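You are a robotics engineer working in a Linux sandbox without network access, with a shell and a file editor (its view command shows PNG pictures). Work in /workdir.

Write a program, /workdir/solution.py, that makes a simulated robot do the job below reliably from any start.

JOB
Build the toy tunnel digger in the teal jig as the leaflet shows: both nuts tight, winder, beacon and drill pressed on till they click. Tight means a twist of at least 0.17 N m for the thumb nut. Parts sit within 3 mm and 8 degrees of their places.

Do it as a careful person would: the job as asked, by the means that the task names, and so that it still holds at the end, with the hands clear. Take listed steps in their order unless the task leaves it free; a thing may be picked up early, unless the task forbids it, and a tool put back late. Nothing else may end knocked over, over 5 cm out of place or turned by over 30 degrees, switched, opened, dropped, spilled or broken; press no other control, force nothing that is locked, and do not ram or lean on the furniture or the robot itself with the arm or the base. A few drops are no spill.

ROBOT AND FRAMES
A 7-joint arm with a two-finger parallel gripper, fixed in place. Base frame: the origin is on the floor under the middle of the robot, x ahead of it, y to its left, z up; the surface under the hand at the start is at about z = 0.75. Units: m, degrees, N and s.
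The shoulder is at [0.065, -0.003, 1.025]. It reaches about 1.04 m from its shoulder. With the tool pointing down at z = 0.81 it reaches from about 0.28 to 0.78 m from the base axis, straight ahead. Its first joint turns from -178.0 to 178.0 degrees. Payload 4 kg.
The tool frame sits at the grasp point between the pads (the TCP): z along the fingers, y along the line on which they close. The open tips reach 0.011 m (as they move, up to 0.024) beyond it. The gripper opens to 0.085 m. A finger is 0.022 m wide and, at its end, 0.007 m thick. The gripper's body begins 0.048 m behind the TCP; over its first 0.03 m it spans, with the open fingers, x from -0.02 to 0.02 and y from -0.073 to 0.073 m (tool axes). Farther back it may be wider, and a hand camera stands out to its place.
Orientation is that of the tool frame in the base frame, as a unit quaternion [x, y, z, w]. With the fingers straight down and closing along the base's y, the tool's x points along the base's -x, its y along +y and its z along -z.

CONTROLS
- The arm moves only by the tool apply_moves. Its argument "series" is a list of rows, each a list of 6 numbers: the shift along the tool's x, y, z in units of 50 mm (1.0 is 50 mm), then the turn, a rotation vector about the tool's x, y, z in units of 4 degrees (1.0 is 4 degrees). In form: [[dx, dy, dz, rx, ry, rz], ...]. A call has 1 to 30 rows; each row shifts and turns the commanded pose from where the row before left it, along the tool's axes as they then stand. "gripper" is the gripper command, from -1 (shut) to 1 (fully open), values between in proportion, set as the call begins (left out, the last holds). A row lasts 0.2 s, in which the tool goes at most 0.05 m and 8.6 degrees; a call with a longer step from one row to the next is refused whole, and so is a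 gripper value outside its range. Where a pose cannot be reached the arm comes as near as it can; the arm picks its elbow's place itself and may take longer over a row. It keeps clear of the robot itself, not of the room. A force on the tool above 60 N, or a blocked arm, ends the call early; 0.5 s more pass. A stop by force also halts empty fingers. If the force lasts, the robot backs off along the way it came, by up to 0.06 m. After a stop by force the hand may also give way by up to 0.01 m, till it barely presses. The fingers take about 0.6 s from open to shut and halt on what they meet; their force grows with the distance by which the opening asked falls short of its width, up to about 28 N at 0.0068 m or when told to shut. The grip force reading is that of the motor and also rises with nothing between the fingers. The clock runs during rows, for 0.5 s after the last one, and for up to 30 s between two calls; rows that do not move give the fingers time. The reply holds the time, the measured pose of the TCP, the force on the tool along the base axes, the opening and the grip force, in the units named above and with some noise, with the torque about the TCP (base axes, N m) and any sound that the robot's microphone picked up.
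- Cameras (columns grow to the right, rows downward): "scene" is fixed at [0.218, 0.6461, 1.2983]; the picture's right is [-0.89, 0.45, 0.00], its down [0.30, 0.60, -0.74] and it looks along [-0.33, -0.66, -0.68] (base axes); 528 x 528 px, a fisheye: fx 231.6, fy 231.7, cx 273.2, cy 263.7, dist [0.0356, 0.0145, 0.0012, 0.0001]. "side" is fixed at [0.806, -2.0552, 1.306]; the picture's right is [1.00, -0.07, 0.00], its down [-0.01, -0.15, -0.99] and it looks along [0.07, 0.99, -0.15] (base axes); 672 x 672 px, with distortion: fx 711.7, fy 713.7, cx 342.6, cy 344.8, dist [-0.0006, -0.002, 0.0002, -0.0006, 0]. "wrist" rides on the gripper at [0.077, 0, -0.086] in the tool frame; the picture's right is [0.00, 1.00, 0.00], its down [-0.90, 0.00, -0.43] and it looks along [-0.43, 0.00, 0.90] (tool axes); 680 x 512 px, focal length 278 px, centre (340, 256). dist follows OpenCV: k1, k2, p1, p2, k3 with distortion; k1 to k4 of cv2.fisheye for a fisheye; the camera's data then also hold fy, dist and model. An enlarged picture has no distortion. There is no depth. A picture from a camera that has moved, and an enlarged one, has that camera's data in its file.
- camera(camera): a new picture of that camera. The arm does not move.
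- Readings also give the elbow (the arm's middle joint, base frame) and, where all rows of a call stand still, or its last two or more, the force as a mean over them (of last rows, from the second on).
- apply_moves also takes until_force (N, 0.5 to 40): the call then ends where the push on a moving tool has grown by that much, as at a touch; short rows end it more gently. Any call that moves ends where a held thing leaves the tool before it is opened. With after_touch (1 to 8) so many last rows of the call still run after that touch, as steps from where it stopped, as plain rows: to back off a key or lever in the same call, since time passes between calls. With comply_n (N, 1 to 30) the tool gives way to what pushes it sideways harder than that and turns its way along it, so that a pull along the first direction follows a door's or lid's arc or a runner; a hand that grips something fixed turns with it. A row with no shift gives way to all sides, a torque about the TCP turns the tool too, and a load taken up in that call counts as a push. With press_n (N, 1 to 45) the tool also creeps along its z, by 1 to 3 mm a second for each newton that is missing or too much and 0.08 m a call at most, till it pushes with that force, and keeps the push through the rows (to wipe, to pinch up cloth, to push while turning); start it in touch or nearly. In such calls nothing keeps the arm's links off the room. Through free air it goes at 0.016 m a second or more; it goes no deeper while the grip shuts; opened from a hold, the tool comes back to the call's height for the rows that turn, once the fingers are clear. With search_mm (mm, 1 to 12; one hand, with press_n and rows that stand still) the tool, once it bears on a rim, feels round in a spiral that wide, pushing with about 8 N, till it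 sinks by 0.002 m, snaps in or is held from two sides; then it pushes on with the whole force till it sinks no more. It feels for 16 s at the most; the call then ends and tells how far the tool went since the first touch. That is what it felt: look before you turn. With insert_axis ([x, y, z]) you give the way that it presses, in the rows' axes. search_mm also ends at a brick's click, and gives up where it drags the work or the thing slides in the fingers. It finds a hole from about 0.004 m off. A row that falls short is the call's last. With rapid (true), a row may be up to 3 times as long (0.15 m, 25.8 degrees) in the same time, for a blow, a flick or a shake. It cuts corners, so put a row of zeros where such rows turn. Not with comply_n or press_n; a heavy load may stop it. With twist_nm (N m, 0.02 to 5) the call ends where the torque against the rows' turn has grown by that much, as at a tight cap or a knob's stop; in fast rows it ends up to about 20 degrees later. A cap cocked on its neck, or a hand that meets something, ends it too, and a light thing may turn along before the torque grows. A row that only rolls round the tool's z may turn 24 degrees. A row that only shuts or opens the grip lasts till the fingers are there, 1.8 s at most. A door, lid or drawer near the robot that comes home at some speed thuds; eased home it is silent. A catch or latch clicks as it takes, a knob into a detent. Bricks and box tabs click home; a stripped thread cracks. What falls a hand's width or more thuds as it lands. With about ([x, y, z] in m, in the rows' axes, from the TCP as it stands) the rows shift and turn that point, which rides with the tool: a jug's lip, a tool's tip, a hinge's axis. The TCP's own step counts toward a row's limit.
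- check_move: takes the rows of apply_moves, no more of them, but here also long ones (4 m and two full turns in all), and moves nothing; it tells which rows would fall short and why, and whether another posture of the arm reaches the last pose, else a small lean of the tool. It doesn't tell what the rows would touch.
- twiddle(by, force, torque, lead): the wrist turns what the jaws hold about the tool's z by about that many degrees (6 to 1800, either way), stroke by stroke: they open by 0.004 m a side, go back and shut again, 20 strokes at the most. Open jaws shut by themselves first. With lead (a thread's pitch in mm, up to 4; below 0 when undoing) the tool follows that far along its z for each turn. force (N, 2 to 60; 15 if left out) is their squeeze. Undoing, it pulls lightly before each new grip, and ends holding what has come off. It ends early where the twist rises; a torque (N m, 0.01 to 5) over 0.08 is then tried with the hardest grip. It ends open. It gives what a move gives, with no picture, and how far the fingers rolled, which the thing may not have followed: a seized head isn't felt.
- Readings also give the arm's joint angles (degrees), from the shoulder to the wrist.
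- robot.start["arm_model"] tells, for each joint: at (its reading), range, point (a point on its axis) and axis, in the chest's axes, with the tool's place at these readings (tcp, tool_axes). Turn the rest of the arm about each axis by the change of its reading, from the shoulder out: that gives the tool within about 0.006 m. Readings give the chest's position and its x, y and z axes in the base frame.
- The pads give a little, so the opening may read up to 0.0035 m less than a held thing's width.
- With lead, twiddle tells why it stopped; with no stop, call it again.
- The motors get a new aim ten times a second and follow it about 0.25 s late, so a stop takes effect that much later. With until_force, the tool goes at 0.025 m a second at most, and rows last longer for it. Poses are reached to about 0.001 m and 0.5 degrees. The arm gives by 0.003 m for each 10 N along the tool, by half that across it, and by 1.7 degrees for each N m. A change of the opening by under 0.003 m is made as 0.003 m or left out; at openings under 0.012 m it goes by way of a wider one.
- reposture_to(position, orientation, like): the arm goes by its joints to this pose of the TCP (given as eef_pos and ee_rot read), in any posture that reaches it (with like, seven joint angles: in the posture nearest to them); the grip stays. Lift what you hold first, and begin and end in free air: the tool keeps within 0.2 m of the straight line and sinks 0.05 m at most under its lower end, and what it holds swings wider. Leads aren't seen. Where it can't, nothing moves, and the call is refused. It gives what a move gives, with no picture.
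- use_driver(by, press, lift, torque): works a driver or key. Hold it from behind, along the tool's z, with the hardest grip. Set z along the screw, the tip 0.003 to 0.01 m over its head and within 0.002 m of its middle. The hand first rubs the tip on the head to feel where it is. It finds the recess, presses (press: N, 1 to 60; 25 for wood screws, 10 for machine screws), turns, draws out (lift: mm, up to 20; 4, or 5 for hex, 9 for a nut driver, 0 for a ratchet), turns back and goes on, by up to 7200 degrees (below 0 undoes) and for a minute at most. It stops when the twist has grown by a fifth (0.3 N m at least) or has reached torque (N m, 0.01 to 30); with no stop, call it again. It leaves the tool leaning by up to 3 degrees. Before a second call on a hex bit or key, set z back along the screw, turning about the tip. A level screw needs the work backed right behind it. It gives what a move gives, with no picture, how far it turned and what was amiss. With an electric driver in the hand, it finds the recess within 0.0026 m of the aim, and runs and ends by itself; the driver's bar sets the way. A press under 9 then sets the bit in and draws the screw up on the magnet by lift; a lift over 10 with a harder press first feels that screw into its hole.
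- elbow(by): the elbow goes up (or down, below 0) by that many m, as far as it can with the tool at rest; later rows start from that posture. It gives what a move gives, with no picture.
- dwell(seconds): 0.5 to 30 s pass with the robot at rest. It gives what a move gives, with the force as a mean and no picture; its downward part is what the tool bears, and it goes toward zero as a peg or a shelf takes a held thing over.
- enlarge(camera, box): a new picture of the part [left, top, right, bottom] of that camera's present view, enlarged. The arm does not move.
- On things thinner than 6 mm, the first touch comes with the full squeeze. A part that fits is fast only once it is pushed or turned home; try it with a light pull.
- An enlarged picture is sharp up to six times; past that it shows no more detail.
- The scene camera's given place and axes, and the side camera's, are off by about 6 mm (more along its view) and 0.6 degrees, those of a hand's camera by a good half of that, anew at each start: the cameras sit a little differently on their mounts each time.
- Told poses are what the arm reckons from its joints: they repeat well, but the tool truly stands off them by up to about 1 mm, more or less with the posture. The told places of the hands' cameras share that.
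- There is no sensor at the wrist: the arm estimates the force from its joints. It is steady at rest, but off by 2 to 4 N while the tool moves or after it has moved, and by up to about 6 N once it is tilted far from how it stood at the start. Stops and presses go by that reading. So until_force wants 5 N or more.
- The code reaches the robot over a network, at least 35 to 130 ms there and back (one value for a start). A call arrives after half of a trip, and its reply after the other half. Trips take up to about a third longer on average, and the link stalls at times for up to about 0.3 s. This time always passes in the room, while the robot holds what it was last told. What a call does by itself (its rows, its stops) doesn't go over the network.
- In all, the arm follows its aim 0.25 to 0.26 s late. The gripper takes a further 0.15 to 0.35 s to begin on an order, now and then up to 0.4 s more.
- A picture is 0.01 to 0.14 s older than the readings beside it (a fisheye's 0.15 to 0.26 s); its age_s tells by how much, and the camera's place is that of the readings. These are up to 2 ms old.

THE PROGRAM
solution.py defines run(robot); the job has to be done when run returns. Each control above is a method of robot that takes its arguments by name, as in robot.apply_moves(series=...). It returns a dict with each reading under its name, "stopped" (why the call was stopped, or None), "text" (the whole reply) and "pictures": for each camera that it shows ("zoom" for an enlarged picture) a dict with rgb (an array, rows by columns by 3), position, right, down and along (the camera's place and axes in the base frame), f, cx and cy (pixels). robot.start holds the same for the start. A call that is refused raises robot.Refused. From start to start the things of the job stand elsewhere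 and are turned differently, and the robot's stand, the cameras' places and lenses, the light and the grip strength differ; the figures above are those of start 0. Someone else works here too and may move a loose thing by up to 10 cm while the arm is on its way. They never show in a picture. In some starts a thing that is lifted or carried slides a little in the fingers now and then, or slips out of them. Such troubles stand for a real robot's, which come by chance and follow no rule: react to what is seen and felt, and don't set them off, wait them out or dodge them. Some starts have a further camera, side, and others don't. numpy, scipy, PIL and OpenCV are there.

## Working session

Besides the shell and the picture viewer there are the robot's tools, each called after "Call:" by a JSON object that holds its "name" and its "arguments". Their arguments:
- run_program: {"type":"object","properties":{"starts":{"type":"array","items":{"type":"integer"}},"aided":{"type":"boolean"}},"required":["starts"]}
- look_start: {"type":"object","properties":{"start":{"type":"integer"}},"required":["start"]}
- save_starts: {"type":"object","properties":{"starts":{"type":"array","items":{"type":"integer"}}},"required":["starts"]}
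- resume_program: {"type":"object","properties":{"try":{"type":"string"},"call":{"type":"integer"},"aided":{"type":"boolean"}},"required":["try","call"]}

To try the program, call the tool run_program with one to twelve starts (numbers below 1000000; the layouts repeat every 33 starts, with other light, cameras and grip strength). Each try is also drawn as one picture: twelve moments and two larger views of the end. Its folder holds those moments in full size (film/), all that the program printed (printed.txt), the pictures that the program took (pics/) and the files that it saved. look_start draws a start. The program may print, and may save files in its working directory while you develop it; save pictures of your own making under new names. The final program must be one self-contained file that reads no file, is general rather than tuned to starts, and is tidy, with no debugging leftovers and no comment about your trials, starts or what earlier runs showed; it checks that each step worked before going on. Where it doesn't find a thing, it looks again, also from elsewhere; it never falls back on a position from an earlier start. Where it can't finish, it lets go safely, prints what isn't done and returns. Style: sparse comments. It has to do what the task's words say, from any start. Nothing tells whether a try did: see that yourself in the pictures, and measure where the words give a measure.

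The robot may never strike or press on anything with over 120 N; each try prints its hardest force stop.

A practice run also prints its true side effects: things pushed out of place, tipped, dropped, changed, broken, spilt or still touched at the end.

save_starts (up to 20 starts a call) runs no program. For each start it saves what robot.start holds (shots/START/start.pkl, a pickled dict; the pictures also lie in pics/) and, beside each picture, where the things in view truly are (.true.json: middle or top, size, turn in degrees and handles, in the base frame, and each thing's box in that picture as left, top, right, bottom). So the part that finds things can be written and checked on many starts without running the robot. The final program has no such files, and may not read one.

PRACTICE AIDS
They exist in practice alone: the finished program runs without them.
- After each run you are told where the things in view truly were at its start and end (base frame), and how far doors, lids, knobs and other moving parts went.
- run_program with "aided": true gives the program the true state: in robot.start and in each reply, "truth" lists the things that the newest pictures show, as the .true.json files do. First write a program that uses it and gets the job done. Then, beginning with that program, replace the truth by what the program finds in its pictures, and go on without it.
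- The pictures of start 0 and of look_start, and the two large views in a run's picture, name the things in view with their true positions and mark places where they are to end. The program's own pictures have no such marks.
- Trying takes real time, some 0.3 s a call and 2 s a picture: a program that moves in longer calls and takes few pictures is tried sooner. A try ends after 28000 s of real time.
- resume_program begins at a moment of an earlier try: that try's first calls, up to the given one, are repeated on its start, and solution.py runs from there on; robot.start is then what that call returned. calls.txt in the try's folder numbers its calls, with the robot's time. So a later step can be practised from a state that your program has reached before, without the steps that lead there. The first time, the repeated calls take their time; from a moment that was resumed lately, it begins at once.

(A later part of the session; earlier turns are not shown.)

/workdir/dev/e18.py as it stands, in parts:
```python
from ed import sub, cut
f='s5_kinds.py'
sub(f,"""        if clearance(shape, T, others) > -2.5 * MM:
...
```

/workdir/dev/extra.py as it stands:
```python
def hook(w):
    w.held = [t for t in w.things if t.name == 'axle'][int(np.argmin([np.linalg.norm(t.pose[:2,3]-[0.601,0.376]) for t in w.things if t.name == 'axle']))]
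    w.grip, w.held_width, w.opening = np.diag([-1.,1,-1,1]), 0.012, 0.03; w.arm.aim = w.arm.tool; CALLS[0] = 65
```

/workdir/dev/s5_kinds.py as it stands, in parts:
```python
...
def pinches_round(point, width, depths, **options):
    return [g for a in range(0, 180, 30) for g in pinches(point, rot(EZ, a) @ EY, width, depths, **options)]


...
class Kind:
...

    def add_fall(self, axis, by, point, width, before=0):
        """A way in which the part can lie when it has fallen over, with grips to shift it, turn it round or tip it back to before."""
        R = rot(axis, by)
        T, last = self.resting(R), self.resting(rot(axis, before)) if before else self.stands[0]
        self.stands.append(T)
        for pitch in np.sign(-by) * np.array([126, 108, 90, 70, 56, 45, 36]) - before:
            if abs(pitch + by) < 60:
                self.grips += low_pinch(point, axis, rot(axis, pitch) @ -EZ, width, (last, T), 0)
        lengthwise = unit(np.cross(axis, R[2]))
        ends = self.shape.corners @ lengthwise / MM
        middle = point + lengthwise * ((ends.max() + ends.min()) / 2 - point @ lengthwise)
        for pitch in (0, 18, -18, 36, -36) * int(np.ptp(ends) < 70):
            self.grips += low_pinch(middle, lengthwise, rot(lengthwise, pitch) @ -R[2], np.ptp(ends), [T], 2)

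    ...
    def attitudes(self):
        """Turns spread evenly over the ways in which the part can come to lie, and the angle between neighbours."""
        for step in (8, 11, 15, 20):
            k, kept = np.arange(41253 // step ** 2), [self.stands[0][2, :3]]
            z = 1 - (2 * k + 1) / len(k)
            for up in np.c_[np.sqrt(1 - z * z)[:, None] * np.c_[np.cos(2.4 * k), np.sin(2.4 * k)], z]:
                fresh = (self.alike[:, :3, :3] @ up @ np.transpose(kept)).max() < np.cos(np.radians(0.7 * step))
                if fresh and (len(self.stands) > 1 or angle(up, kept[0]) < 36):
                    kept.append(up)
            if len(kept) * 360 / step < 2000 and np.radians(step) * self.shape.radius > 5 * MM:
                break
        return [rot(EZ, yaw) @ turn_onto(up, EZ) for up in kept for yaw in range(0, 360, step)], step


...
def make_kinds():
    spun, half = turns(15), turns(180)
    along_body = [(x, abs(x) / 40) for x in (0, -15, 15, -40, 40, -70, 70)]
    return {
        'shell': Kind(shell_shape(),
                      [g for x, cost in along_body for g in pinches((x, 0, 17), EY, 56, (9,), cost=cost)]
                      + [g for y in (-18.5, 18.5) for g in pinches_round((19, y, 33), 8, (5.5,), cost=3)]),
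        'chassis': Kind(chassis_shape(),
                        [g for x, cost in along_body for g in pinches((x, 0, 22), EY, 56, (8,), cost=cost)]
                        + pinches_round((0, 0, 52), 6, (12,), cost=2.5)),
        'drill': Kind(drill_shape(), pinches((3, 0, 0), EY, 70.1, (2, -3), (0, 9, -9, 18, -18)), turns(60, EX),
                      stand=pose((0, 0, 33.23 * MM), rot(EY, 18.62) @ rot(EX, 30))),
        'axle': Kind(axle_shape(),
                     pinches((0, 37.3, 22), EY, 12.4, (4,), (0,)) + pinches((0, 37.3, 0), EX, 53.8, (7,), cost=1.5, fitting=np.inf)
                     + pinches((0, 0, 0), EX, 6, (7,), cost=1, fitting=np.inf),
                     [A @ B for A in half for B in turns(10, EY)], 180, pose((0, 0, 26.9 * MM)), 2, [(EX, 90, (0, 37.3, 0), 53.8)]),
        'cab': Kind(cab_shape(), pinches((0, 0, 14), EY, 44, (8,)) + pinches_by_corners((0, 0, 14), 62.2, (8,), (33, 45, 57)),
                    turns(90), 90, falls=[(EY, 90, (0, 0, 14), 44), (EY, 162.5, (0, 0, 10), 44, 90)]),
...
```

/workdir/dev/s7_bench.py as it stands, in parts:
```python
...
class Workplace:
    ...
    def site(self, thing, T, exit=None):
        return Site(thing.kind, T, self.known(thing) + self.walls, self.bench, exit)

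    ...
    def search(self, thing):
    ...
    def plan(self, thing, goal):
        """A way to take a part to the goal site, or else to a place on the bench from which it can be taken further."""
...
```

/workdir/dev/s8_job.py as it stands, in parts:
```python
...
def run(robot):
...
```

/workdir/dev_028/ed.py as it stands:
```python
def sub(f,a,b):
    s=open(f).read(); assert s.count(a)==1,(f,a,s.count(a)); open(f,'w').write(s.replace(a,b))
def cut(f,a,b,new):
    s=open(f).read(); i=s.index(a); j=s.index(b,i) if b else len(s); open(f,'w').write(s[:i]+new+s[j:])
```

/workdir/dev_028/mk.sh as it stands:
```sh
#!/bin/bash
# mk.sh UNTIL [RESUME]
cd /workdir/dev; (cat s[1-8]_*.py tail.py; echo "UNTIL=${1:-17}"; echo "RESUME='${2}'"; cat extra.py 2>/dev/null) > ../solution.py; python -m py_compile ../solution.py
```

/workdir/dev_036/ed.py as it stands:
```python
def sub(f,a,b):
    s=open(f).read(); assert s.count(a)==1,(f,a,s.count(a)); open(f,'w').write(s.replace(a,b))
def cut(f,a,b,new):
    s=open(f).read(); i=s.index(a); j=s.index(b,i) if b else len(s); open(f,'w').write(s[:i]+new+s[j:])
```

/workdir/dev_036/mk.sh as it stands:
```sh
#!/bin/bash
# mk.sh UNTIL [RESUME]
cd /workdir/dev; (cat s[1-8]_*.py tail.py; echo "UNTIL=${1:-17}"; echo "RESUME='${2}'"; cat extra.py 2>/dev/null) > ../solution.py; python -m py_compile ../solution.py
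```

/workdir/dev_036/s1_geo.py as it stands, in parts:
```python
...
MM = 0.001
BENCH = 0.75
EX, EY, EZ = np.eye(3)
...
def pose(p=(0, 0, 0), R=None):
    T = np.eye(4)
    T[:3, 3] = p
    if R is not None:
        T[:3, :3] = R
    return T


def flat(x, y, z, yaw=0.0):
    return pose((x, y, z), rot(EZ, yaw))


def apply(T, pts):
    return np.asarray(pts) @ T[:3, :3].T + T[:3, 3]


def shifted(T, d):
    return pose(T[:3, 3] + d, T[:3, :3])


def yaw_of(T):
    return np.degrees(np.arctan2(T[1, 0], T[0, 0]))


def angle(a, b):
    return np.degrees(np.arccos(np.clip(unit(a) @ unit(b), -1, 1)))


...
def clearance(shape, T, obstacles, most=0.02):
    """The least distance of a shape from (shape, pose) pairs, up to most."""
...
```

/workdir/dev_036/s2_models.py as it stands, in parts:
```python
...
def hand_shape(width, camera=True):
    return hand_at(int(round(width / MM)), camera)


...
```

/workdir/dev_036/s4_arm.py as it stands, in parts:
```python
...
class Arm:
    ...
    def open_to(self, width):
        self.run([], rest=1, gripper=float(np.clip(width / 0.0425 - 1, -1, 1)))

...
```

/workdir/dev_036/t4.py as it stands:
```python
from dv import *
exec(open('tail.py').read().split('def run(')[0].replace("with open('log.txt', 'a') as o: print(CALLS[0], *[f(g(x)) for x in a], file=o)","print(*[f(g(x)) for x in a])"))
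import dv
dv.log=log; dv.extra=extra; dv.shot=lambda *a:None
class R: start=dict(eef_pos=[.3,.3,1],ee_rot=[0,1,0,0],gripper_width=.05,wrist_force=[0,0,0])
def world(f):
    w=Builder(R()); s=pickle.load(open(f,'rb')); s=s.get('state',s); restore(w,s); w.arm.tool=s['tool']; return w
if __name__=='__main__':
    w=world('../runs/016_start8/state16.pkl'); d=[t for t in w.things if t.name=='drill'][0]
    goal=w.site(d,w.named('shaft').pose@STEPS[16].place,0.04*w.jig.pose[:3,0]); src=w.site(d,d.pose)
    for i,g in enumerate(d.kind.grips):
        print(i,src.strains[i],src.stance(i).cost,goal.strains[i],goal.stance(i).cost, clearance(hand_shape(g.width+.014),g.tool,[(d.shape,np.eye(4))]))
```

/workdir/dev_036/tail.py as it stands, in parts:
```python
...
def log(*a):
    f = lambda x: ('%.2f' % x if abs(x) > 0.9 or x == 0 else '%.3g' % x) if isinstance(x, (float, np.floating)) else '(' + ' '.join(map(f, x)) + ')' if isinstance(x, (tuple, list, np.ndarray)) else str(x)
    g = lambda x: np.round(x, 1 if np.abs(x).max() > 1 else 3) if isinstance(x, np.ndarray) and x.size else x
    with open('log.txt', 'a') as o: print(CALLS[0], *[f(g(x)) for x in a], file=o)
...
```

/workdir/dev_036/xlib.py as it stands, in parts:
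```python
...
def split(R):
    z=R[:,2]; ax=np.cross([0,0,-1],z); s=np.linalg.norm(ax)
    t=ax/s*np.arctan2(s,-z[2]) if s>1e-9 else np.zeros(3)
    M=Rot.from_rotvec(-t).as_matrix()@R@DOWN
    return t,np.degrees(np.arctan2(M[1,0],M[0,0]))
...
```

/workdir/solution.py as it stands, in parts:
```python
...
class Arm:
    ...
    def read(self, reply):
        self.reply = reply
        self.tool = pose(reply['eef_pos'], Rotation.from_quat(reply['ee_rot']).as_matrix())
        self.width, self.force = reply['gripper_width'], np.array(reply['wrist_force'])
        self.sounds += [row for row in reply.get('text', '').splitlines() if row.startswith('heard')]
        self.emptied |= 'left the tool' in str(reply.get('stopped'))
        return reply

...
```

```bash
cd /workdir/dev; mv extra.py extra_axle.py; head -58 s1_geo.py; cat > final.sh <<'E'
#!/bin/bash
cd /workdir/dev; cat s[1-8]_*.py | grep -v '#D$' > ${1:-../solution.py}; python -m py_compile ${1:-../solution.py}
E
chmod +x final.sh; ./final.sh; wc ../solution.py; awk 'length>120' ../solution.py | wc -l; awk 'length>130' ../solution.py | wc -l;  python -c "import black" ; python -c "import pyflakes"; python - <<'E'
import ast,re,collections
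s=open('/workdir/solution.py').read(); t=ast.parse(s)
words=collections.Counter(re.findall(r'\w+',s))
for n in ast.walk(t):
    if isinstance(n,(ast.FunctionDef,ast.ClassDef)):
        if words[n.name]<2: print('unused',n.name)
    if isinstance(n,ast.FunctionDef):
        loads={x.id for x in ast.walk(n) if isinstance(x,ast.Name) and isinstance(x.ctx,ast.Load)}
        stores={x.id for x in ast.walk(n) if isinstance(x,ast.Name) and isinstance(x.ctx,ast.Store)}|{a.arg for a in n.args.args}
        u=stores-loads-{'_','self'}
        if u: print(n.name,u)
for n in t.body:
    if isinstance(n,ast.Assign):
        for x in ast.walk(n.targets[0]):
            if isinstance(x,ast.Name) and words[x.id]<2: print('unused',x.id)
E
```

```text
"""Builds the toy tunnel digger in the teal jig.

Every part is a set of convex solids. These are fitted to the edges in wrist camera pictures to find a part on the bench,
in the fingers or on the toy, and they also serve to plan grasps that touch nothing else.
Jig frame: x along the jig toward the drill, y away from the robot, z up from the bench.
"""
import collections
import contextlib
import copy
import functools
import itertools

import cv2
import numpy as np
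from numpy.linalg import inv
from scipy.spatial import ConvexHull
from scipy.spatial.transform import Rotation

cv2.setNumThreads(1)

MM = 0.001
BENCH = 0.75
EX, EY, EZ = np.eye(3)


# ---------------------------------------------------------------- geometry

def unit(v):
    return v / np.maximum(np.linalg.norm(v, axis=-1, keepdims=True), 1e-12)


def wrap(deg, period=360.0):
    return (deg + period / 2) % period - period / 2


def rot(axis, deg):
    return Rotation.from_rotvec(np.asarray(axis, float) * deg, degrees=True).as_matrix()


def rotvec(R):
    return Rotation.from_matrix(R).as_rotvec(degrees=True)


def pose(p=(0, 0, 0), R=None):
    T = np.eye(4)
    T[:3, 3] = p
    if R is not None:
        T[:3, :3] = R
    return T


def flat(x, y, z, yaw=0.0):
    return pose((x, y, z), rot(EZ, yaw))


def apply(T, pts):
    return np.asarray(pts) @ T[:3, :3].T + T[:3, 3]

  1986  13045 101547 ../solution.py
81
20
measure_up {'score'}
check_hold {'arm'}
find_support {'count'}
tighten {'count'}
locate {'count'}Traceback (most recent call last):
  File "<string>", line 1, in <module>
    import black
ModuleNotFoundError: No module named 'black'
Traceback (most recent call last):
  File "<string>", line 1, in <module>
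    import pyflakes
ModuleNotFoundError: No module named 'pyflakes'
```

```bash
cd /workdir/runs; python - <<'E'
import glob,re,collections
rows=[]
for f in sorted(glob.glob('0[123]*/log.txt')):
    L=open(f).read().split('\n')
    for i,l in enumerate(L):
        p=l.split()
        if len(p)>2 and p[1]=='DROPPED':
            name=l.split('DROPPED ')[1].split(' (')[0]; where=re.search(r'\((.*?)\)',l)[1]
            res='?'
            for m in L[i+1:i+30]:
                if ' study '+name in m:
                    res=re.sub(r'.*?\((\S+?)[ )].*\((\S+) \((.*)\)\)',r'\1 tilt \2 at \3',m)
                if ' plan ' in m or 'Traceback' in m: 
                    if 'Trace' in m: res+=' LOST'
                    break
            rows.append((name,f[:-8],where,res[:70]))
for r in sorted(rows): print(*r)
E
```

```text
axle 018_start3 -0.066 -0.035 0.122 ? LOST
axle 018_start3 -0.067 -0.036 0.119 ?
axle 022_start4 -0.211 -0.089 0.105 87 study axle 2 (0.56 0.56 0.37) 0.00
axle 023_start5 -0.064 -0.037 0.15 93 study axle 2 (0.05 0.05 0.03 0.03 0.03 0.03) 0.00 LOST
axle 024_start27 -0.205 -0.049 0.127 0.63 tilt 0.00 at -0.209 -0.0384 0.0263
axle 024_start27 -0.213 -0.06 0.121 0.62 tilt 0.00 at -0.186 -0.049 0.0264
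axle 036_start58 -0.066 -0.038 0.167 0.07 tilt 24.35 at 0.029 0.0152 0.0702 LOST
axle 036_start61 -0.142 -0.108 0.116 0.6 tilt 0.00 at -0.171 -0.0873 0.026
axle 037_start58 -0.066 -0.037 0.167 0.57 tilt 1.60 at 0.00346 -0.11 0.0262
beacon 024_start27 0.113 -0.027 0.176 0.65 tilt 90.00 at 0.335 0.138 0.00909
beacon 025_start49 0.196 -0.109 0.112 0.59 tilt 0.00 at 0.244 -0.118 0.00945
blue gear 024_start28 -0.201 -0.121 0.074 0.00 tilt 34.60 at 0.0721 -0.099 0.0173 LOST
cab 025_start36 0.279 -0.072 0.099 0.57 tilt 0.00 at 0.33 -0.0896 0.0238
cab 025_start42 0.091 -0.024 0.166 0.51 tilt 90.00 at 0.146 -0.0416 0.0228
cab 028_start47 0.279 -0.11 0.094 0.6 tilt 0.00 at 0.322 -0.107 0.0237
chassis 022_start9 -0.195 0.018 0.059 59 study chassis 2 (0.47 0.47 0.31) 0.00
chassis 036_start51 -0.147 -0.007 0.136 0.46 tilt 0.00 at -0.212 0.0162 0.0339
chassis 036_start59 0.09 -0.021 0.183 0.37 tilt 44.97 at -0.0156 0.0773 0.0453
motor 018_start2 -0.23 -0.126 0.091 ?
motor 023_start18 -0.065 -0.106 0.119 118 study motor 2 (0.79 0.79 0.52 0.52 0.43 0.41 0.31 0.24) 90.00
motor 024_start12 -0.211 -0.144 0.075 0.24 tilt 153.68 at 0.0717 -0.0864 0.0351 LOST
motor 028_start27 -0.204 -0.084 0.093 0.72 tilt 0.00 at -0.235 -0.104 0.0315
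nut 022_start9 0.175 -0.003 0.102 43 study nut 2 (0.44 0.16 0.12 0.1) 0.00
nut 023_start9 0.347 -0.082 0.053 50 study nut 2 (0.4 0.35 0.34 0.34 0.09 0.09 0.08) 0.00
nut 025_start27 0.135 -0.046 0.123 0.48 tilt 0.00 at 0.136 -0.0464 0.0067
nut 025_start42 0.453 -0.176 0.053 0.45 tilt 90.00 at 0.444 -0.151 0.0121
nut 028_start39 0.241 -0.033 0.112 0.55 tilt 90.00 at 0.276 -0.0401 0.0113
pipe 022_start4 0.179 -0.133 0.108 563 study pipe 2 (0.77 0.06 0.05 0.04) 0.00
pipe 025_start18 0.339 -0.105 0.091 0.75 tilt 0.00 at 0.39 -0.116 0.0227
pipe 025_start28 0.336 -0.021 0.071 0.77 tilt 0.00 at 0.343 -0.0224 0.023
pipe 028_start37 0.155 -0.117 0.118 0.73 tilt 0.00 at 0.19 -0.14 0.0229
red gear 025_start49 -0.215 -0.155 0.083 0.45 tilt 0.00 at -0.247 -0.182 0.0108
red gear 028_start39 -0.031 -0.089 0.089 0.46 tilt 0.00 at -0.0388 -0.109 0.0107
red gear 028_start41 -0.144 -0.087 0.102 0.4 tilt 121.53 at -0.234 -0.101 0.0129
red gear 036_start54 -0.115 -0.092 0.111 0.45 tilt 0.00 at -0.11 -0.0843 0.0107
seat 022_start2 0.283 -0.075 0.092 505 study seat 2 (0.46 0.45 0.44 0.43 0.36 0.36 0.35 0.35) 90.00
seat 022_start2 0.36 -0.097 0.062 536 study seat 2 (0.54 0.54 0.4 0.36 0.34 0.32 0.32 0.32) 0.00
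shell 022_start9 0.00 -0.001 0.141 216 study shell 2 (0.72 0.72 0.51) 0.00
shell 023_start17 0.357 0.151 0.054 248 study shell 2 (0.73 0.73 0.48) 0.00
shell 023_start23 0.442 0.092 0.049 ?
shell 024_start27 0.244 0.027 0.127 0.62 tilt 0.00 at 0.262 0.00885 0.0203
shell 036_start54 -0.142 -0.095 0.098 0.74 tilt 0.00 at -0.145 -0.0975 0.0201
winder 021_start2 0.303 -0.018 0.091 445 study winder 2 (0.39 0.39 0.26 0.13 0.13 0.12) 99.30
winder 021_start2 0.449 -0.023 0.065 430 study winder 2 (0.55 0.55 0.55 0.08 0.07 0.07) 0.00
winder 022_start2 0.291 -0.019 0.095 468 study winder 2 (0.61 0.61 0.61 0.14 0.12 0.11) 0.00
```

```bash
cd /workdir/dev; cat > e19.py <<'E'
from ed import sub, cut
f='s5_kinds.py'
sub(f,"""pinches_round((19, y, 33), 8, (5.5,), cost=3)]),""","""pinches_round((19, y, 33), 8, (5.5,), cost=3)],
                      falls=[(EX, 90 * side, (19, 18.5 * side, 39), 8) for side in (-1, 1)]),""")
sub(f,"""pinches_round((0, 0, 52), 6, (12,), cost=2.5)),""","""pinches_round((0, 0, 52), 6, (12,), cost=2.5), falls=[(EX, by, (0, 0, 52), 6) for by in (-90, 90)]),""")
sub(f,"""        for step in (8, 11, 15, 20):
""","""        tumbles = len(self.stands) > 1 and self.shape.radius < 0.08
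        for step in (8, 11, 15, 20):
""")
sub(f,"(len(self.stands) > 1 or angle","(tumbles or angle")
E
python e19.py; cat > t36.py <<'E'
from t4 import *
for st in ('036_start48','036_start53','036_start60'):
  w=world(f'../runs/{st}/state0.pkl')
  for name in ('chassis','shell'):
    th=[t for t in w.things if t.name==name][0]; k=th.kind; old=th.pose
    print(name,len(k.grips),[round(clearance(hand_shape(g.width+.0065),g.tool,[(k.shape,np.eye(4))])/MM,1) for g in k.grips[-28::2]])
    for S in k.stands[1:]:
      for yaw in (0,45,90,135,180,225,270,315):
        th.pose=flat(*old[:2,3],BENCH,yaw_of(old)+yaw)@shifted(S,-apply(S,k.shape.middle)*[1,1,0])
        goal=w.site(th,w.jig.pose@flat(0,0,0.0281),0.03*EZ)
        t0=time.time()
        try: p=w.plan(th,goal); print('  ',yaw,round(p.cost,1),round(angle(p.target.pose[:3,2],EZ)),round(time.time()-t0,1),end='')
        except Blocked: print('  ',yaw,'blocked',end='')
      print()
    th.pose=old
E
python t36.py
```

```text
chassis 282 [np.float64(0.7), np.float64(0.6), np.float64(-5.9), np.float64(-1.3), np.float64(3.0), np.float64(3.0), np.float64(3.0), np.float64(3.0), np.float64(3.0), np.float64(3.5), np.float64(3.5), np.float64(3.5), np.float64(0.7), np.float64(0.6)]
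   0 13.3 90 2.1   45 13.4 90 2.0   90 12.8 90 1.5   135 7.5 0 1.0   180 10.9 90 0.9   225 10.9 90 1.3   270 7.4 0 1.1   315 12.7 90 1.5
   0 10.9 90 1.3   45 10.9 90 1.1   90 7.4 0 1.1   135 12.7 90 1.0   180 13.3 90 1.1   225 13.3 90 1.1   270 12.7 90 1.1   315 7.4 0 1.0
shell 390 [np.float64(3.5), np.float64(3.5), np.float64(-3.1), np.float64(-1.0), np.float64(2.4), np.float64(1.2), np.float64(1.1), np.float64(1.6), np.float64(2.3), np.float64(3.5), np.float64(3.5), np.float64(3.5), np.float64(3.5), np.float64(3.5)]
   0 14.0 90 0.9   45 13.9 90 0.9   90 8.6 0 0.7   135 12.1 90 0.7   180 12.1 90 1.1   225 8.6 0 0.7   270 13.2 90 0.7   315 14.0 90 0.6
   0 9.5 0 0.6   45 8.7 0 0.6   90 13.8 90 0.8   135 14.2 90 0.9   180 14.0 90 1.0   225 13.3 90 0.9   270 8.7 0 0.9   315 12.1 90 0.8
chassis 282 [np.float64(0.7), np.float64(0.6), np.float64(-5.9), np.float64(-1.3), np.float64(3.0), np.float64(3.0), np.float64(3.0), np.float64(3.0), np.float64(3.0), np.float64(3.5), np.float64(3.5), np.float64(3.5), np.float64(0.7), np.float64(0.6)]
   0 13.3 90 1.1   45 12.8 90 1.2   90 7.5 0 1.0   135 10.9 90 0.8   180 7.5 0 1.0   225 12.7 90 0.8   270 13.1 90 1.0   315 blocked
   0 7.5 0 0.9   45 12.7 90 1.0   90 13.1 90 1.0   135 blocked   180 13.2 90 2.7   225 12.7 90 1.9   270 7.5 0 1.5   315 10.9 90 0.9
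shell 390 [np.float64(3.5), np.float64(3.5), np.float64(-3.1), np.float64(-1.0), np.float64(2.4), np.float64(1.2), np.float64(1.1), np.float64(1.6), np.float64(2.3), np.float64(3.5), np.float64(3.5), np.float64(3.5), np.float64(3.5), np.float64(3.5)]
   0 12.3 90 0.9   45 12.4 90 0.9   90 8.4 0 0.8   135 9.8 0 0.8   180 12.4 90 0.8   225 8.9 0 0.7   270 8.3 0 0.7   315 11.8 90 0.7
   0 12.3 90 1.0   45 8.6 0 0.8   90 8.5 0 0.7   135 12.0 90 0.9   180 12.2 90 0.8   225 9.4 0 0.7   270 8.5 0 0.8   315 10.3 0 0.9
chassis 282 [np.float64(0.7), np.float64(0.6), np.float64(-5.9), np.float64(-1.3), np.float64(3.0), np.float64(3.0), np.float64(3.0), np.float64(3.0), np.float64(3.0), np.float64(3.5), np.float64(3.5), np.float64(3.5), np.float64(0.7), np.float64(0.6)]
   0 16.0 90 1.8   45 12.1 90 1.3   90 12.3 90 1.2   135 11.2 90 1.2   180 11.4 90 1.4   225 11.8 90 1.3   270 12.2 90 1.7   315 13.6 90 1.4
   0 12.0 90 1.8   45 12.4 90 1.2   90 13.1 90 1.3   135 13.1 90 1.2   180 12.4 90 1.3   225 11.9 90 1.6   270 11.8 90 1.6   315 11.8 90 1.2
shell 390 [np.float64(3.5), np.float64(3.5), np.float64(-3.1), np.float64(-1.0), np.float64(2.4), np.float64(1.2), np.float64(1.1), np.float64(1.6), np.float64(2.3), np.float64(3.5), np.float64(3.5), np.float64(3.5), np.float64(3.5), np.float64(3.5)]
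   0 15.1 90 1.0   45 14.9 90 1.0   90 9.6 0 0.7   135 13.2 90 1.4   180 10.7 0 1.3   225 9.3 0 1.3   270 14.9 90 0.8   315 15.2 90 0.8
   0 11.7 0 1.1   45 12.0 0 1.2   90 15.7 90 0.8   135 16.0 90 1.1   180 15.2 90 1.0   225 15.1 90 1.1   270 10.6 0 1.3   315 13.6 90 1.0
```

```bash
cd /workdir/dev; cat > e20.py <<'E'
from ed import sub, cut
f='s5_kinds.py'
sub(f,"(19, 18.5 * side, 39), 8) for","(19, 18.5 * side, 39), 8, 0, 3) for")
sub(f,"(0, 0, 52), 6) for by","(0, 0, 52), 6, 0, 3) for by")
sub(f,"width, before=0):","width, before=0, cost=0):")
sub(f,"width, (last, T), 0)","width, (last, T), cost)")
E
python e20.py; cat > extra.py <<'E'
import random
def hook(w):
    arm = w.arm; rnd = random.Random(int(w.things[3].pose[0, 3] * 1e6)); real = arm.glide; seen = set()
    w.fasten = lambda: None
    def glide(path):
        if w.held and len(path) > 2 and w.held not in seen:
            seen.add(w.held)
            if rnd.random() < 0.6:
                k = rnd.randrange(0, len(path) - 1)
                log('TEST DROP', w.held.name, k, len(path))
                if k: arm.run(path[:k])
                arm.run(path[k:k + 4], gripper=float(np.clip((arm.width + 0.008) / 0.0425 - 1, -1, 1)))
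                arm.open_to(0); arm.emptied = True; arm.reply = dict(arm.reply, stopped='the held thing left the tool')
                return False
        return real(path)
    arm.glide = glide
E
./mk.sh 17
```

```text
(no output)
```

Call:
{"name": "run_program", "arguments": {"starts": [62,63,64,65,66,67,68,69]}}

```text
start 62: the program ran to its end; ended at 519 s after 241 calls; force stops 0; side effects: digger shaft on the floor; picture: runs/038_start62/film.png
truly, at the start (base frame, m): black chassis middle [0.887, -0.281, 0.784], turned 135.0 degrees; wheel axle middle [0.763, -0.136, 0.777], turned -133.0 degrees; wheel axle middle [0.718, -0.203, 0.777], turned -136.0 degrees; white motor middle [0.615, -0.276, 0.782], turned 91.0 degrees; red gear middle [0.596, -0.178, 0.761], turned -109.0 degrees; green shaft middle [0.548, -0.254, 0.772], turned -45.0 degrees; yellow shell middle [0.378, -0.765, 0.77], turned 106.0 degrees; exhaust pipe middle [0.523, -0.369, 0.773], turned 65.0 degrees; exhaust pipe middle [0.265, -0.636, 0.773], turned -75.0 degrees; red seat middle [0.426, -0.449, 0.765], turned 166.0 degrees; orange cab middle [0.218, -0.601, 0.774], turned 109.0 degrees; thumb nut middle [0.452, -0.4, 0.757], turned 123.0 degrees; thumb nut middle [0.47, -0.326, 0.757], turned 122.0 degrees; blue beacon middle [0.377, -0.435, 0.76], turned 18.0 degrees; silver winder middle [0.484, -0.559, 0.766], turned 73.0 degrees; brown drill middle [0.38, -0.554, 0.768], turned 135.0 degrees
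truly, at the end (base frame, m): black chassis middle [0.59, -0.435, 0.812], turned -135.0 degrees; wheel axle middle [0.544, -0.482, 0.792], turned -135.0 degrees; wheel axle middle [0.638, -0.388, 0.792], turned -135.0 degrees; white motor middle [0.618, -0.407, 0.814], turned -135.0 degrees; red gear middle [0.59, -0.434, 0.809], turned -56.0 degrees; blue gear middle [0.567, -0.458, 0.809], turned -125.0 degrees; green shaft middle [0.392, -0.535, 0.01], turned 154.0 degrees; yellow shell middle [0.378, -0.765, 0.77], turned 106.0 degrees; exhaust pipe middle [0.523, -0.369, 0.773], turned 65.0 degrees; exhaust pipe middle [0.265, -0.636, 0.773], turned -75.0 degrees; red seat middle [0.426, -0.449, 0.765], turned 166.0 degrees; orange cab middle [0.218, -0.601, 0.774], turned 109.0 degrees; thumb nut middle [0.452, -0.4, 0.757], turned 123.0 degrees; thumb nut middle [0.47, -0.326, 0.757], turned 122.0 degrees; blue beacon middle [0.377, -0.435, 0.76], turned 18.0 degrees; silver winder middle [0.484, -0.559, 0.766], turned 73.0 degrees
on.py", line 1465, in search
    raise Lost(f'the {thing.name} was not found')
<run_path>.Lost: the shaft was not found

left ['shaft', 'shell', 'nut', 'nut', 'winder', 'seat', 'cab', 'beacon', 'pipe', 'pipe', 'drill']

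start 63: the program ran to its end; ended at 1178 s after 441 calls; force stops 0; side effects: none; picture: runs/038_start63/film.png
truly, at the start (base frame, m): black chassis middle [0.299, 0.809, 0.784], turned -93.0 degrees; wheel axle middle [0.102, 0.604, 0.777], turned -46.0 degrees; wheel axle middle [0.241, 0.625, 0.777], turned -35.0 degrees; white motor middle [0.266, 0.544, 0.782], turned -153.0 degrees; red gear middle [0.15, 0.507, 0.761], turned -94.0 degrees; blue gear middle [0.062, 0.521, 0.761], turned -81.0 degrees; green shaft middle [0.295, 0.439, 0.772], turned 44.0 degrees; yellow shell middle [0.77, 0.348, 0.77], turned 24.0 degrees; exhaust pipe middle [0.544, 0.153, 0.773], turned 60.0 degrees; exhaust pipe middle [0.652, 0.268, 0.773], turned 178.0 degrees; red seat middle [0.64, 0.059, 0.765], turned -24.0 degrees; orange cab middle [0.557, 0.089, 0.774], turned 32.0 degrees; thumb nut middle [0.363, 0.381, 0.757], turned 154.0 degrees; thumb nut middle [0.46, 0.204, 0.757], turned -126.0 degrees; blue beacon middle [0.405, 0.32, 0.76], turned -167.0 degrees; silver winder middle [0.563, 0.362, 0.766], turned -154.0 degrees
truly, at the end (base frame, m): black chassis middle [0.399, 0.485, 0.812], turned -45.0 degrees; wheel axle middle [0.446, 0.439, 0.792], turned -44.0 degrees; wheel axle middle [0.352, 0.532, 0.792], turned 136.0 degrees; white motor middle [0.371, 0.513, 0.814], turned -45.0 degrees; red gear middle [0.4, 0.485, 0.809], turned -48.0 degrees; blue gear middle [0.423, 0.462, 0.809], turned 145.0 degrees; green shaft middle [0.461, 0.424, 0.816], turned 46.0 degrees; yellow shell middle [0.4, 0.486, 0.828], turned -45.0 degrees; exhaust pipe middle [0.544, 0.153, 0.773], turned 60.0 degrees; exhaust pipe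 middle [0.652, 0.268, 0.773], turned 178.0 degrees; red seat middle [0.64, 0.059, 0.765], turned -24.0 degrees; orange cab middle [0.557, 0.089, 0.774], turned 32.0 degrees; thumb nut middle [0.399, 0.485, 0.847], turned -116.0 degrees; thumb nut middle [0.341, 0.543, 0.847], turned -98.0 degrees; blue beacon middle [0.405, 0.32, 0.76], turned -167.0 degrees; silver winder middle [0.454, 0.533, 0.756], turned -155.0 degrees
~~^^^^^^^^^^^
  File "solution.py", line 1995, in persist
    raise Lost(reason)
<run_path>.Lost: no grip on the winder

left ['winder', 'seat', 'cab', 'beacon', 'pipe', 'pipe', 'drill']

start 64: the program ran to its end; ended at 851 s after 301 calls; force stops 0; side effects: digger axle on the floor; picture: runs/038_start64/film.png
truly, at the start (base frame, m): black chassis middle [0.376, 0.54, 0.784], turned -40.0 degrees; wheel axle middle [0.248, 0.5, 0.777], turned -43.0 degrees; wheel axle middle [0.303, 0.372, 0.777], turned -25.0 degrees; white motor middle [0.415, 0.673, 0.782], turned 43.0 degrees; red gear middle [0.174, 0.438, 0.761], turned 104.0 degrees; blue gear middle [0.421, 0.17, 0.761], turned -5.0 degrees; green shaft middle [0.402, 0.276, 0.772], turned 55.0 degrees; yellow shell middle [0.88, 0.243, 0.77], turned 59.0 degrees; exhaust pipe middle [0.779, 0.081, 0.773], turned 29.0 degrees; exhaust pipe middle [0.55, 0.112, 0.773], turned -46.0 degrees; red seat middle [0.723, -0.009, 0.765], turned -169.0 degrees; orange cab middle [0.925, 0.119, 0.774], turned -135.0 degrees; thumb nut middle [0.681, 0.224, 0.757], turned 150.0 degrees; thumb nut middle [0.466, 0.213, 0.757], turned -2.0 degrees; blue beacon middle [0.77, -0.089, 0.76], turned -26.0 degrees; silver winder middle [0.622, 0.05, 0.766], turned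 -8.0 degrees
truly, at the end (base frame, m): black chassis middle [0.541, 0.344, 0.812], turned -45.0 degrees; wheel axle middle [-0.462, -0.276, 0.027], turned -8.0 degrees; wheel axle middle [0.495, 0.39, 0.792], turned 135.0 degrees; white motor middle [0.416, 0.676, 0.782], turned 42.0 degrees; red gear middle [0.172, 0.439, 0.761], turned 104.0 degrees; blue gear middle [0.421, 0.17, 0.761], turned -5.0 degrees; green shaft middle [0.402, 0.276, 0.772], turned 55.0 degrees; yellow shell middle [0.88, 0.243, 0.77], turned 59.0 degrees; exhaust pipe middle [0.779, 0.081, 0.773], turned 29.0 degrees; exhaust pipe middle [0.55, 0.112, 0.773], turned -46.0 degrees; red seat middle [0.723, -0.009, 0.765], turned -169.0 degrees; orange cab middle [0.925, 0.119, 0.774], turned -135.0 degrees; thumb nut middle [0.681, 0.224, 0.757], turned 150.0 degrees; thumb nut middle [0.466, 0.213, 0.757], turned -2.0 degrees; blue beacon middle [0.77, -0.089, 0.76], turned -26.0 degrees; silver winder middle [0.622, 0.05, 0.766], turned -8.0 degrees
ion.py", line 1465, in search
    raise Lost(f'the {thing.name} was not found')
<run_path>.Lost: the axle was not found

left ['axle', 'motor', 'red gear', 'blue gear', 'shaft', 'shell', 'nut', 'nut', 'winder', 'seat', 'cab', 'beacon', 'pipe', 'pipe', 'drill']

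start 65: the program ran to its end; ended at 1086 s after 547 calls; force stops 2, the hardest at 60 N; side effects: none; picture: runs/038_start65/film.png
truly, at the start (base frame, m): black chassis middle [0.2, 0.77, 0.784], turned -145.0 degrees; wheel axle middle [-0.012, 0.597, 0.777], turned -42.0 degrees; wheel axle middle [0.124, 0.594, 0.777], turned -55.0 degrees; white motor middle [0.206, 0.634, 0.782], turned 123.0 degrees; red gear middle [0.052, 0.509, 0.761], turned -166.0 degrees; blue gear middle [0.304, 0.368, 0.761], turned 42.0 degrees; green shaft middle [0.175, 0.418, 0.772], turned 13.0 degrees; yellow shell middle [0.523, 0.338, 0.77], turned -44.0 degrees; exhaust pipe middle [0.27, 0.307, 0.773], turned 83.0 degrees; exhaust pipe middle [0.612, 0.214, 0.773], turned 159.0 degrees; red seat middle [0.572, 0.153, 0.765], turned 146.0 degrees; orange cab middle [0.412, 0.161, 0.774], turned -5.0 degrees; thumb nut middle [0.343, 0.31, 0.757], turned -83.0 degrees; thumb nut middle [0.393, 0.342, 0.757], turned 41.0 degrees; blue beacon middle [0.68, 0.435, 0.76], turned 100.0 degrees; silver winder middle [0.7, 0.198, 0.766], turned -45.0 degrees
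truly, at the end (base frame, m): black chassis middle [0.328, 0.485, 0.812], turned -46.0 degrees; wheel axle middle [0.375, 0.439, 0.792], turned 135.0 degrees; wheel axle middle [0.282, 0.531, 0.792], turned -45.0 degrees; white motor middle [0.301, 0.514, 0.814], turned 135.0 degrees; red gear middle [0.329, 0.485, 0.809], turned -147.0 degrees; blue gear middle [0.351, 0.461, 0.809], turned 93.0 degrees; green shaft middle [0.389, 0.424, 0.816], turned 44.0 degrees; yellow shell middle [0.329, 0.486, 0.828], turned -45.0 degrees; exhaust pipe middle [0.27, 0.306, 0.773], turned 83.0 degrees; exhaust pipe middle [0.612, 0.214, 0.773], turned 159.0 degrees; red seat middle [0.572, 0.153, 0.765], turned 146.0 degrees; orange cab middle [0.412, 0.161, 0.774], turned -5.0 degrees; thumb nut middle [0.271, 0.544, 0.847], turned -53.0 degrees; blue beacon middle [0.68, 0.435, 0.76], turned 100.0 degrees; silver winder middle [0.649, 0.274, 0.756], turned -46.0 degrees; brown drill middle [0.447, 0.274, 0.768], turned -135.0 degrees
~~^^^^^^^^^^^
  File "solution.py", line 1995, in persist
    raise Lost(reason)
<run_path>.Lost: no grip on the winder

left ['winder', 'seat', 'cab', 'beacon', 'pipe', 'pipe', 'drill']

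start 66: the program ran to its end; ended at 376 s after 141 calls; force stops 0; side effects: digger axle on the floor; digger axle on the floor; picture: runs/038_start66/film.png
truly, at the start (base frame, m): black chassis middle [0.268, 0.834, 0.784], turned -171.0 degrees; wheel axle middle [0.111, 0.724, 0.777], turned -54.0 degrees; wheel axle middle [0.158, 0.637, 0.777], turned -54.0 degrees; white motor middle [0.058, 0.65, 0.782], turned -49.0 degrees; red gear middle [0.231, 0.577, 0.761], turned 28.0 degrees; blue gear middle [0.271, 0.659, 0.761], turned 176.0 degrees; green shaft middle [0.217, 0.48, 0.772], turned 37.0 degrees; yellow shell middle [0.745, 0.424, 0.77], turned -151.0 degrees; exhaust pipe middle [0.39, 0.394, 0.773], turned 77.0 degrees; exhaust pipe middle [0.683, 0.204, 0.773], turned -155.0 degrees; red seat middle [0.538, 0.198, 0.765], turned -5.0 degrees; orange cab middle [0.594, 0.266, 0.774], turned 95.0 degrees; thumb nut middle [0.315, 0.374, 0.757], turned -78.0 degrees; thumb nut middle [0.336, 0.431, 0.757], turned 73.0 degrees; blue beacon middle [0.602, 0.17, 0.76], turned 70.0 degrees; silver winder middle [0.565, 0.473, 0.766], turned 68.0 degrees
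truly, at the end (base frame, m): black chassis middle [0.4, 0.555, 0.812], turned -45.0 degrees; wheel axle middle [0.138, 0.532, 0.027], turned 47.0 degrees; wheel axle middle [0.077, 0.894, 0.027], turned -39.0 degrees; white motor middle [0.058, 0.65, 0.782], turned -49.0 degrees; red gear middle [0.216, 0.556, 0.761], turned 37.0 degrees; blue gear middle [0.116, 0.717, 0.761], turned 114.0 degrees; green shaft middle [0.217, 0.48, 0.772], turned 37.0 degrees; yellow shell middle [0.745, 0.424, 0.77], turned -151.0 degrees; exhaust pipe middle [0.39, 0.394, 0.773], turned 77.0 degrees; exhaust pipe middle [0.683, 0.204, 0.773], turned -155.0 degrees; red seat middle [0.538, 0.198, 0.765], turned -5.0 degrees; orange cab middle [0.594, 0.266, 0.774], turned 95.0 degrees; thumb nut middle [0.315, 0.374, 0.757], turned -78.0 degrees; thumb nut middle [0.336, 0.431, 0.757], turned 73.0 degrees; blue beacon middle [0.602, 0.17, 0.76], turned 70.0 degrees; silver winder middle [0.565, 0.473, 0.766], turned 68.0 degrees
ion.py", line 1465, in search
    raise Lost(f'the {thing.name} was not found')
<run_path>.Lost: the axle was not found

left ['axle', 'axle', 'motor', 'red gear', 'blue gear', 'shaft', 'shell', 'nut', 'nut', 'winder', 'seat', 'cab', 'beacon', 'pipe', 'pipe', 'drill']

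start 67: the program ran to its end; ended at 949 s after 431 calls; force stops 0; side effects: digger nut on the floor; picture: runs/038_start67/film.png
truly, at the start (base frame, m): black chassis middle [0.228, 0.791, 0.784], turned 133.0 degrees; wheel axle middle [0.136, 0.737, 0.777], turned -45.0 degrees; wheel axle middle [0.19, 0.648, 0.777], turned -34.0 degrees; white motor middle [0.064, 0.647, 0.782], turned 136.0 degrees; red gear middle [0.365, 0.347, 0.761], turned -116.0 degrees; blue gear middle [0.109, 0.596, 0.761], turned 4.0 degrees; green shaft middle [0.201, 0.488, 0.772], turned 21.0 degrees; yellow shell middle [0.727, 0.349, 0.77], turned -36.0 degrees; exhaust pipe middle [0.305, 0.403, 0.773], turned -154.0 degrees; exhaust pipe middle [0.647, 0.264, 0.773], turned 58.0 degrees; red seat middle [0.463, 0.421, 0.765], turned 117.0 degrees; orange cab middle [0.63, 0.176, 0.774], turned 136.0 degrees; thumb nut middle [0.316, 0.462, 0.757], turned 68.0 degrees; thumb nut middle [0.398, 0.423, 0.757], turned -171.0 degrees; blue beacon middle [0.438, 0.328, 0.76], turned -2.0 degrees; silver winder middle [0.564, 0.445, 0.766], turned 58.0 degrees
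truly, at the end (base frame, m): black chassis middle [0.4, 0.555, 0.812], turned -45.0 degrees; wheel axle middle [0.447, 0.508, 0.792], turned 135.0 degrees; wheel axle middle [0.354, 0.602, 0.792], turned -45.0 degrees; white motor middle [0.372, 0.584, 0.814], turned 135.0 degrees; red gear middle [0.401, 0.555, 0.809], turned -68.0 degrees; blue gear middle [0.424, 0.531, 0.809], turned 17.0 degrees; green shaft middle [0.462, 0.494, 0.816], turned 45.0 degrees; yellow shell middle [0.401, 0.556, 0.828], turned -45.0 degrees; exhaust pipe middle [0.27, 0.391, 0.757], turned -68.0 degrees; exhaust pipe middle [0.647, 0.264, 0.773], turned 58.0 degrees; red seat middle [0.463, 0.421, 0.765], turned 117.0 degrees; orange cab middle [0.63, 0.176, 0.774], turned 136.0 degrees; thumb nut middle [0.4, 0.555, 0.847], turned 145.0 degrees; thumb nut middle [0.529, 0.868, 0.007], turned -7.0 degrees; blue beacon middle [0.438, 0.328, 0.76], turned -2.0 degrees; silver winder middle [0.559, 0.443, 0.766], turned 65.0 degrees
tion.py", line 1465, in search
    raise Lost(f'the {thing.name} was not found')
<run_path>.Lost: the nut was not found

left ['nut', 'winder', 'seat', 'cab', 'beacon', 'pipe', 'pipe', 'drill']

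start 68: the program ran to its end; ended at 508 s after 138 calls; force stops 0; side effects: digger gear big on the floor; picture: runs/038_start68/film.png
truly, at the start (base frame, m): black chassis middle [0.4, 0.719, 0.784], turned -154.0 degrees; wheel axle middle [0.2, 0.59, 0.777], turned -46.0 degrees; wheel axle middle [0.293, 0.559, 0.777], turned -58.0 degrees; white motor middle [0.122, 0.508, 0.782], turned -100.0 degrees; red gear middle [0.303, 0.457, 0.761], turned 37.0 degrees; blue gear middle [0.414, 0.314, 0.761], turned -68.0 degrees; green shaft middle [0.317, 0.314, 0.772], turned 64.0 degrees; yellow shell middle [0.679, 0.267, 0.77], turned -41.0 degrees; exhaust pipe middle [0.589, 0.068, 0.773], turned -176.0 degrees; exhaust pipe middle [0.463, 0.211, 0.773], turned -103.0 degrees; red seat middle [0.715, -0.027, 0.765], turned 91.0 degrees; orange cab middle [0.543, 0.118, 0.774], turned 167.0 degrees; thumb nut middle [0.45, 0.269, 0.757], turned 161.0 degrees; thumb nut middle [0.686, 0.1, 0.757], turned 63.0 degrees; blue beacon middle [0.735, 0.041, 0.76], turned 32.0 degrees; silver winder middle [0.779, 0.076, 0.766], turned -75.0 degrees
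truly, at the end (base frame, m): black chassis middle [0.241, 0.546, 0.771], turned -124.0 degrees; wheel axle middle [0.166, 0.629, 0.777], turned 130.0 degrees; wheel axle middle [0.216, 0.595, 0.777], turned 130.0 degrees; white motor middle [0.122, 0.508, 0.782], turned -100.0 degrees; red gear middle [-0.309, 0.099, 0.011], turned -171.0 degrees; blue gear middle [0.414, 0.314, 0.761], turned -68.0 degrees; green shaft middle [0.317, 0.314, 0.772], turned 64.0 degrees; yellow shell middle [0.679, 0.267, 0.77], turned -41.0 degrees; exhaust pipe middle [0.589, 0.068, 0.773], turned -176.0 degrees; exhaust pipe middle [0.463, 0.211, 0.773], turned -103.0 degrees; red seat middle [0.715, -0.027, 0.765], turned 91.0 degrees; orange cab middle [0.543, 0.118, 0.774], turned 167.0 degrees; thumb nut middle [0.45, 0.269, 0.757], turned 161.0 degrees; thumb nut middle [0.686, 0.1, 0.757], turned 63.0 degrees; blue beacon middle [0.735, 0.041, 0.76], turned 32.0 degrees; silver winder middle [0.779, 0.076, 0.766], turned -75.0 degrees
.py", line 1465, in search
    raise Lost(f'the {thing.name} was not found')
<run_path>.Lost: the chassis was not found

left ['chassis', 'axle', 'axle', 'motor', 'red gear', 'blue gear', 'shaft', 'shell', 'nut', 'nut', 'winder', 'seat', 'cab', 'beacon', 'pipe', 'pipe', 'drill']

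start 69: the program ran to its end; ended at 433 s after 141 calls; force stops 0; side effects: digger axle on the floor; picture: runs/038_start69/film.png
truly, at the start (base frame, m): black chassis middle [0.222, 0.781, 0.784], turned 127.0 degrees; wheel axle middle [0.077, 0.744, 0.777], turned -51.0 degrees; wheel axle middle [0.109, 0.619, 0.777], turned -50.0 degrees; white motor middle [-0.013, 0.713, 0.782], turned 152.0 degrees; red gear middle [0.031, 0.667, 0.761], turned -100.0 degrees; blue gear middle [0.209, 0.602, 0.761], turned 37.0 degrees; green shaft middle [0.203, 0.491, 0.772], turned 58.0 degrees; yellow shell middle [0.704, 0.271, 0.77], turned -54.0 degrees; exhaust pipe middle [0.486, 0.571, 0.773], turned 105.0 degrees; exhaust pipe middle [0.617, 0.391, 0.773], turned 172.0 degrees; red seat middle [0.28, 0.506, 0.765], turned 61.0 degrees; orange cab middle [0.597, 0.171, 0.774], turned -37.0 degrees; thumb nut middle [0.409, 0.431, 0.757], turned 57.0 degrees; thumb nut middle [0.336, 0.353, 0.757], turned 138.0 degrees; blue beacon middle [0.416, 0.261, 0.76], turned 124.0 degrees; silver winder middle [0.506, 0.5, 0.766], turned 86.0 degrees
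truly, at the end (base frame, m): black chassis middle [0.365, 0.59, 0.812], turned -45.0 degrees; wheel axle middle [0.077, 0.744, 0.777], turned -51.0 degrees; wheel axle middle [-0.414, 0.088, 0.044], turned -46.0 degrees; white motor middle [-0.013, 0.713, 0.782], turned 152.0 degrees; red gear middle [0.031, 0.667, 0.761], turned -100.0 degrees; blue gear middle [0.209, 0.602, 0.761], turned 37.0 degrees; green shaft middle [0.203, 0.491, 0.772], turned 58.0 degrees; yellow shell middle [0.704, 0.271, 0.77], turned -54.0 degrees; exhaust pipe middle [0.486, 0.571, 0.773], turned 105.0 degrees; exhaust pipe middle [0.617, 0.391, 0.773], turned 172.0 degrees; red seat middle [0.28, 0.506, 0.765], turned 61.0 degrees; orange cab middle [0.597, 0.171, 0.774], turned -37.0 degrees; thumb nut middle [0.409, 0.431, 0.757], turned 57.0 degrees; thumb nut middle [0.336, 0.353, 0.757], turned 138.0 degrees; blue beacon middle [0.416, 0.261, 0.76], turned 124.0 degrees; silver winder middle [0.506, 0.5, 0.766], turned 86.0 degrees
ion.py", line 1465, in search
    raise Lost(f'the {thing.name} was not found')
<run_path>.Lost: the axle was not found

left ['axle', 'axle', 'motor', 'red gear', 'blue gear', 'shaft', 'shell', 'nut', 'nut', 'winder', 'seat', 'cab', 'beacon', 'pipe', 'pipe', 'drill']
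```

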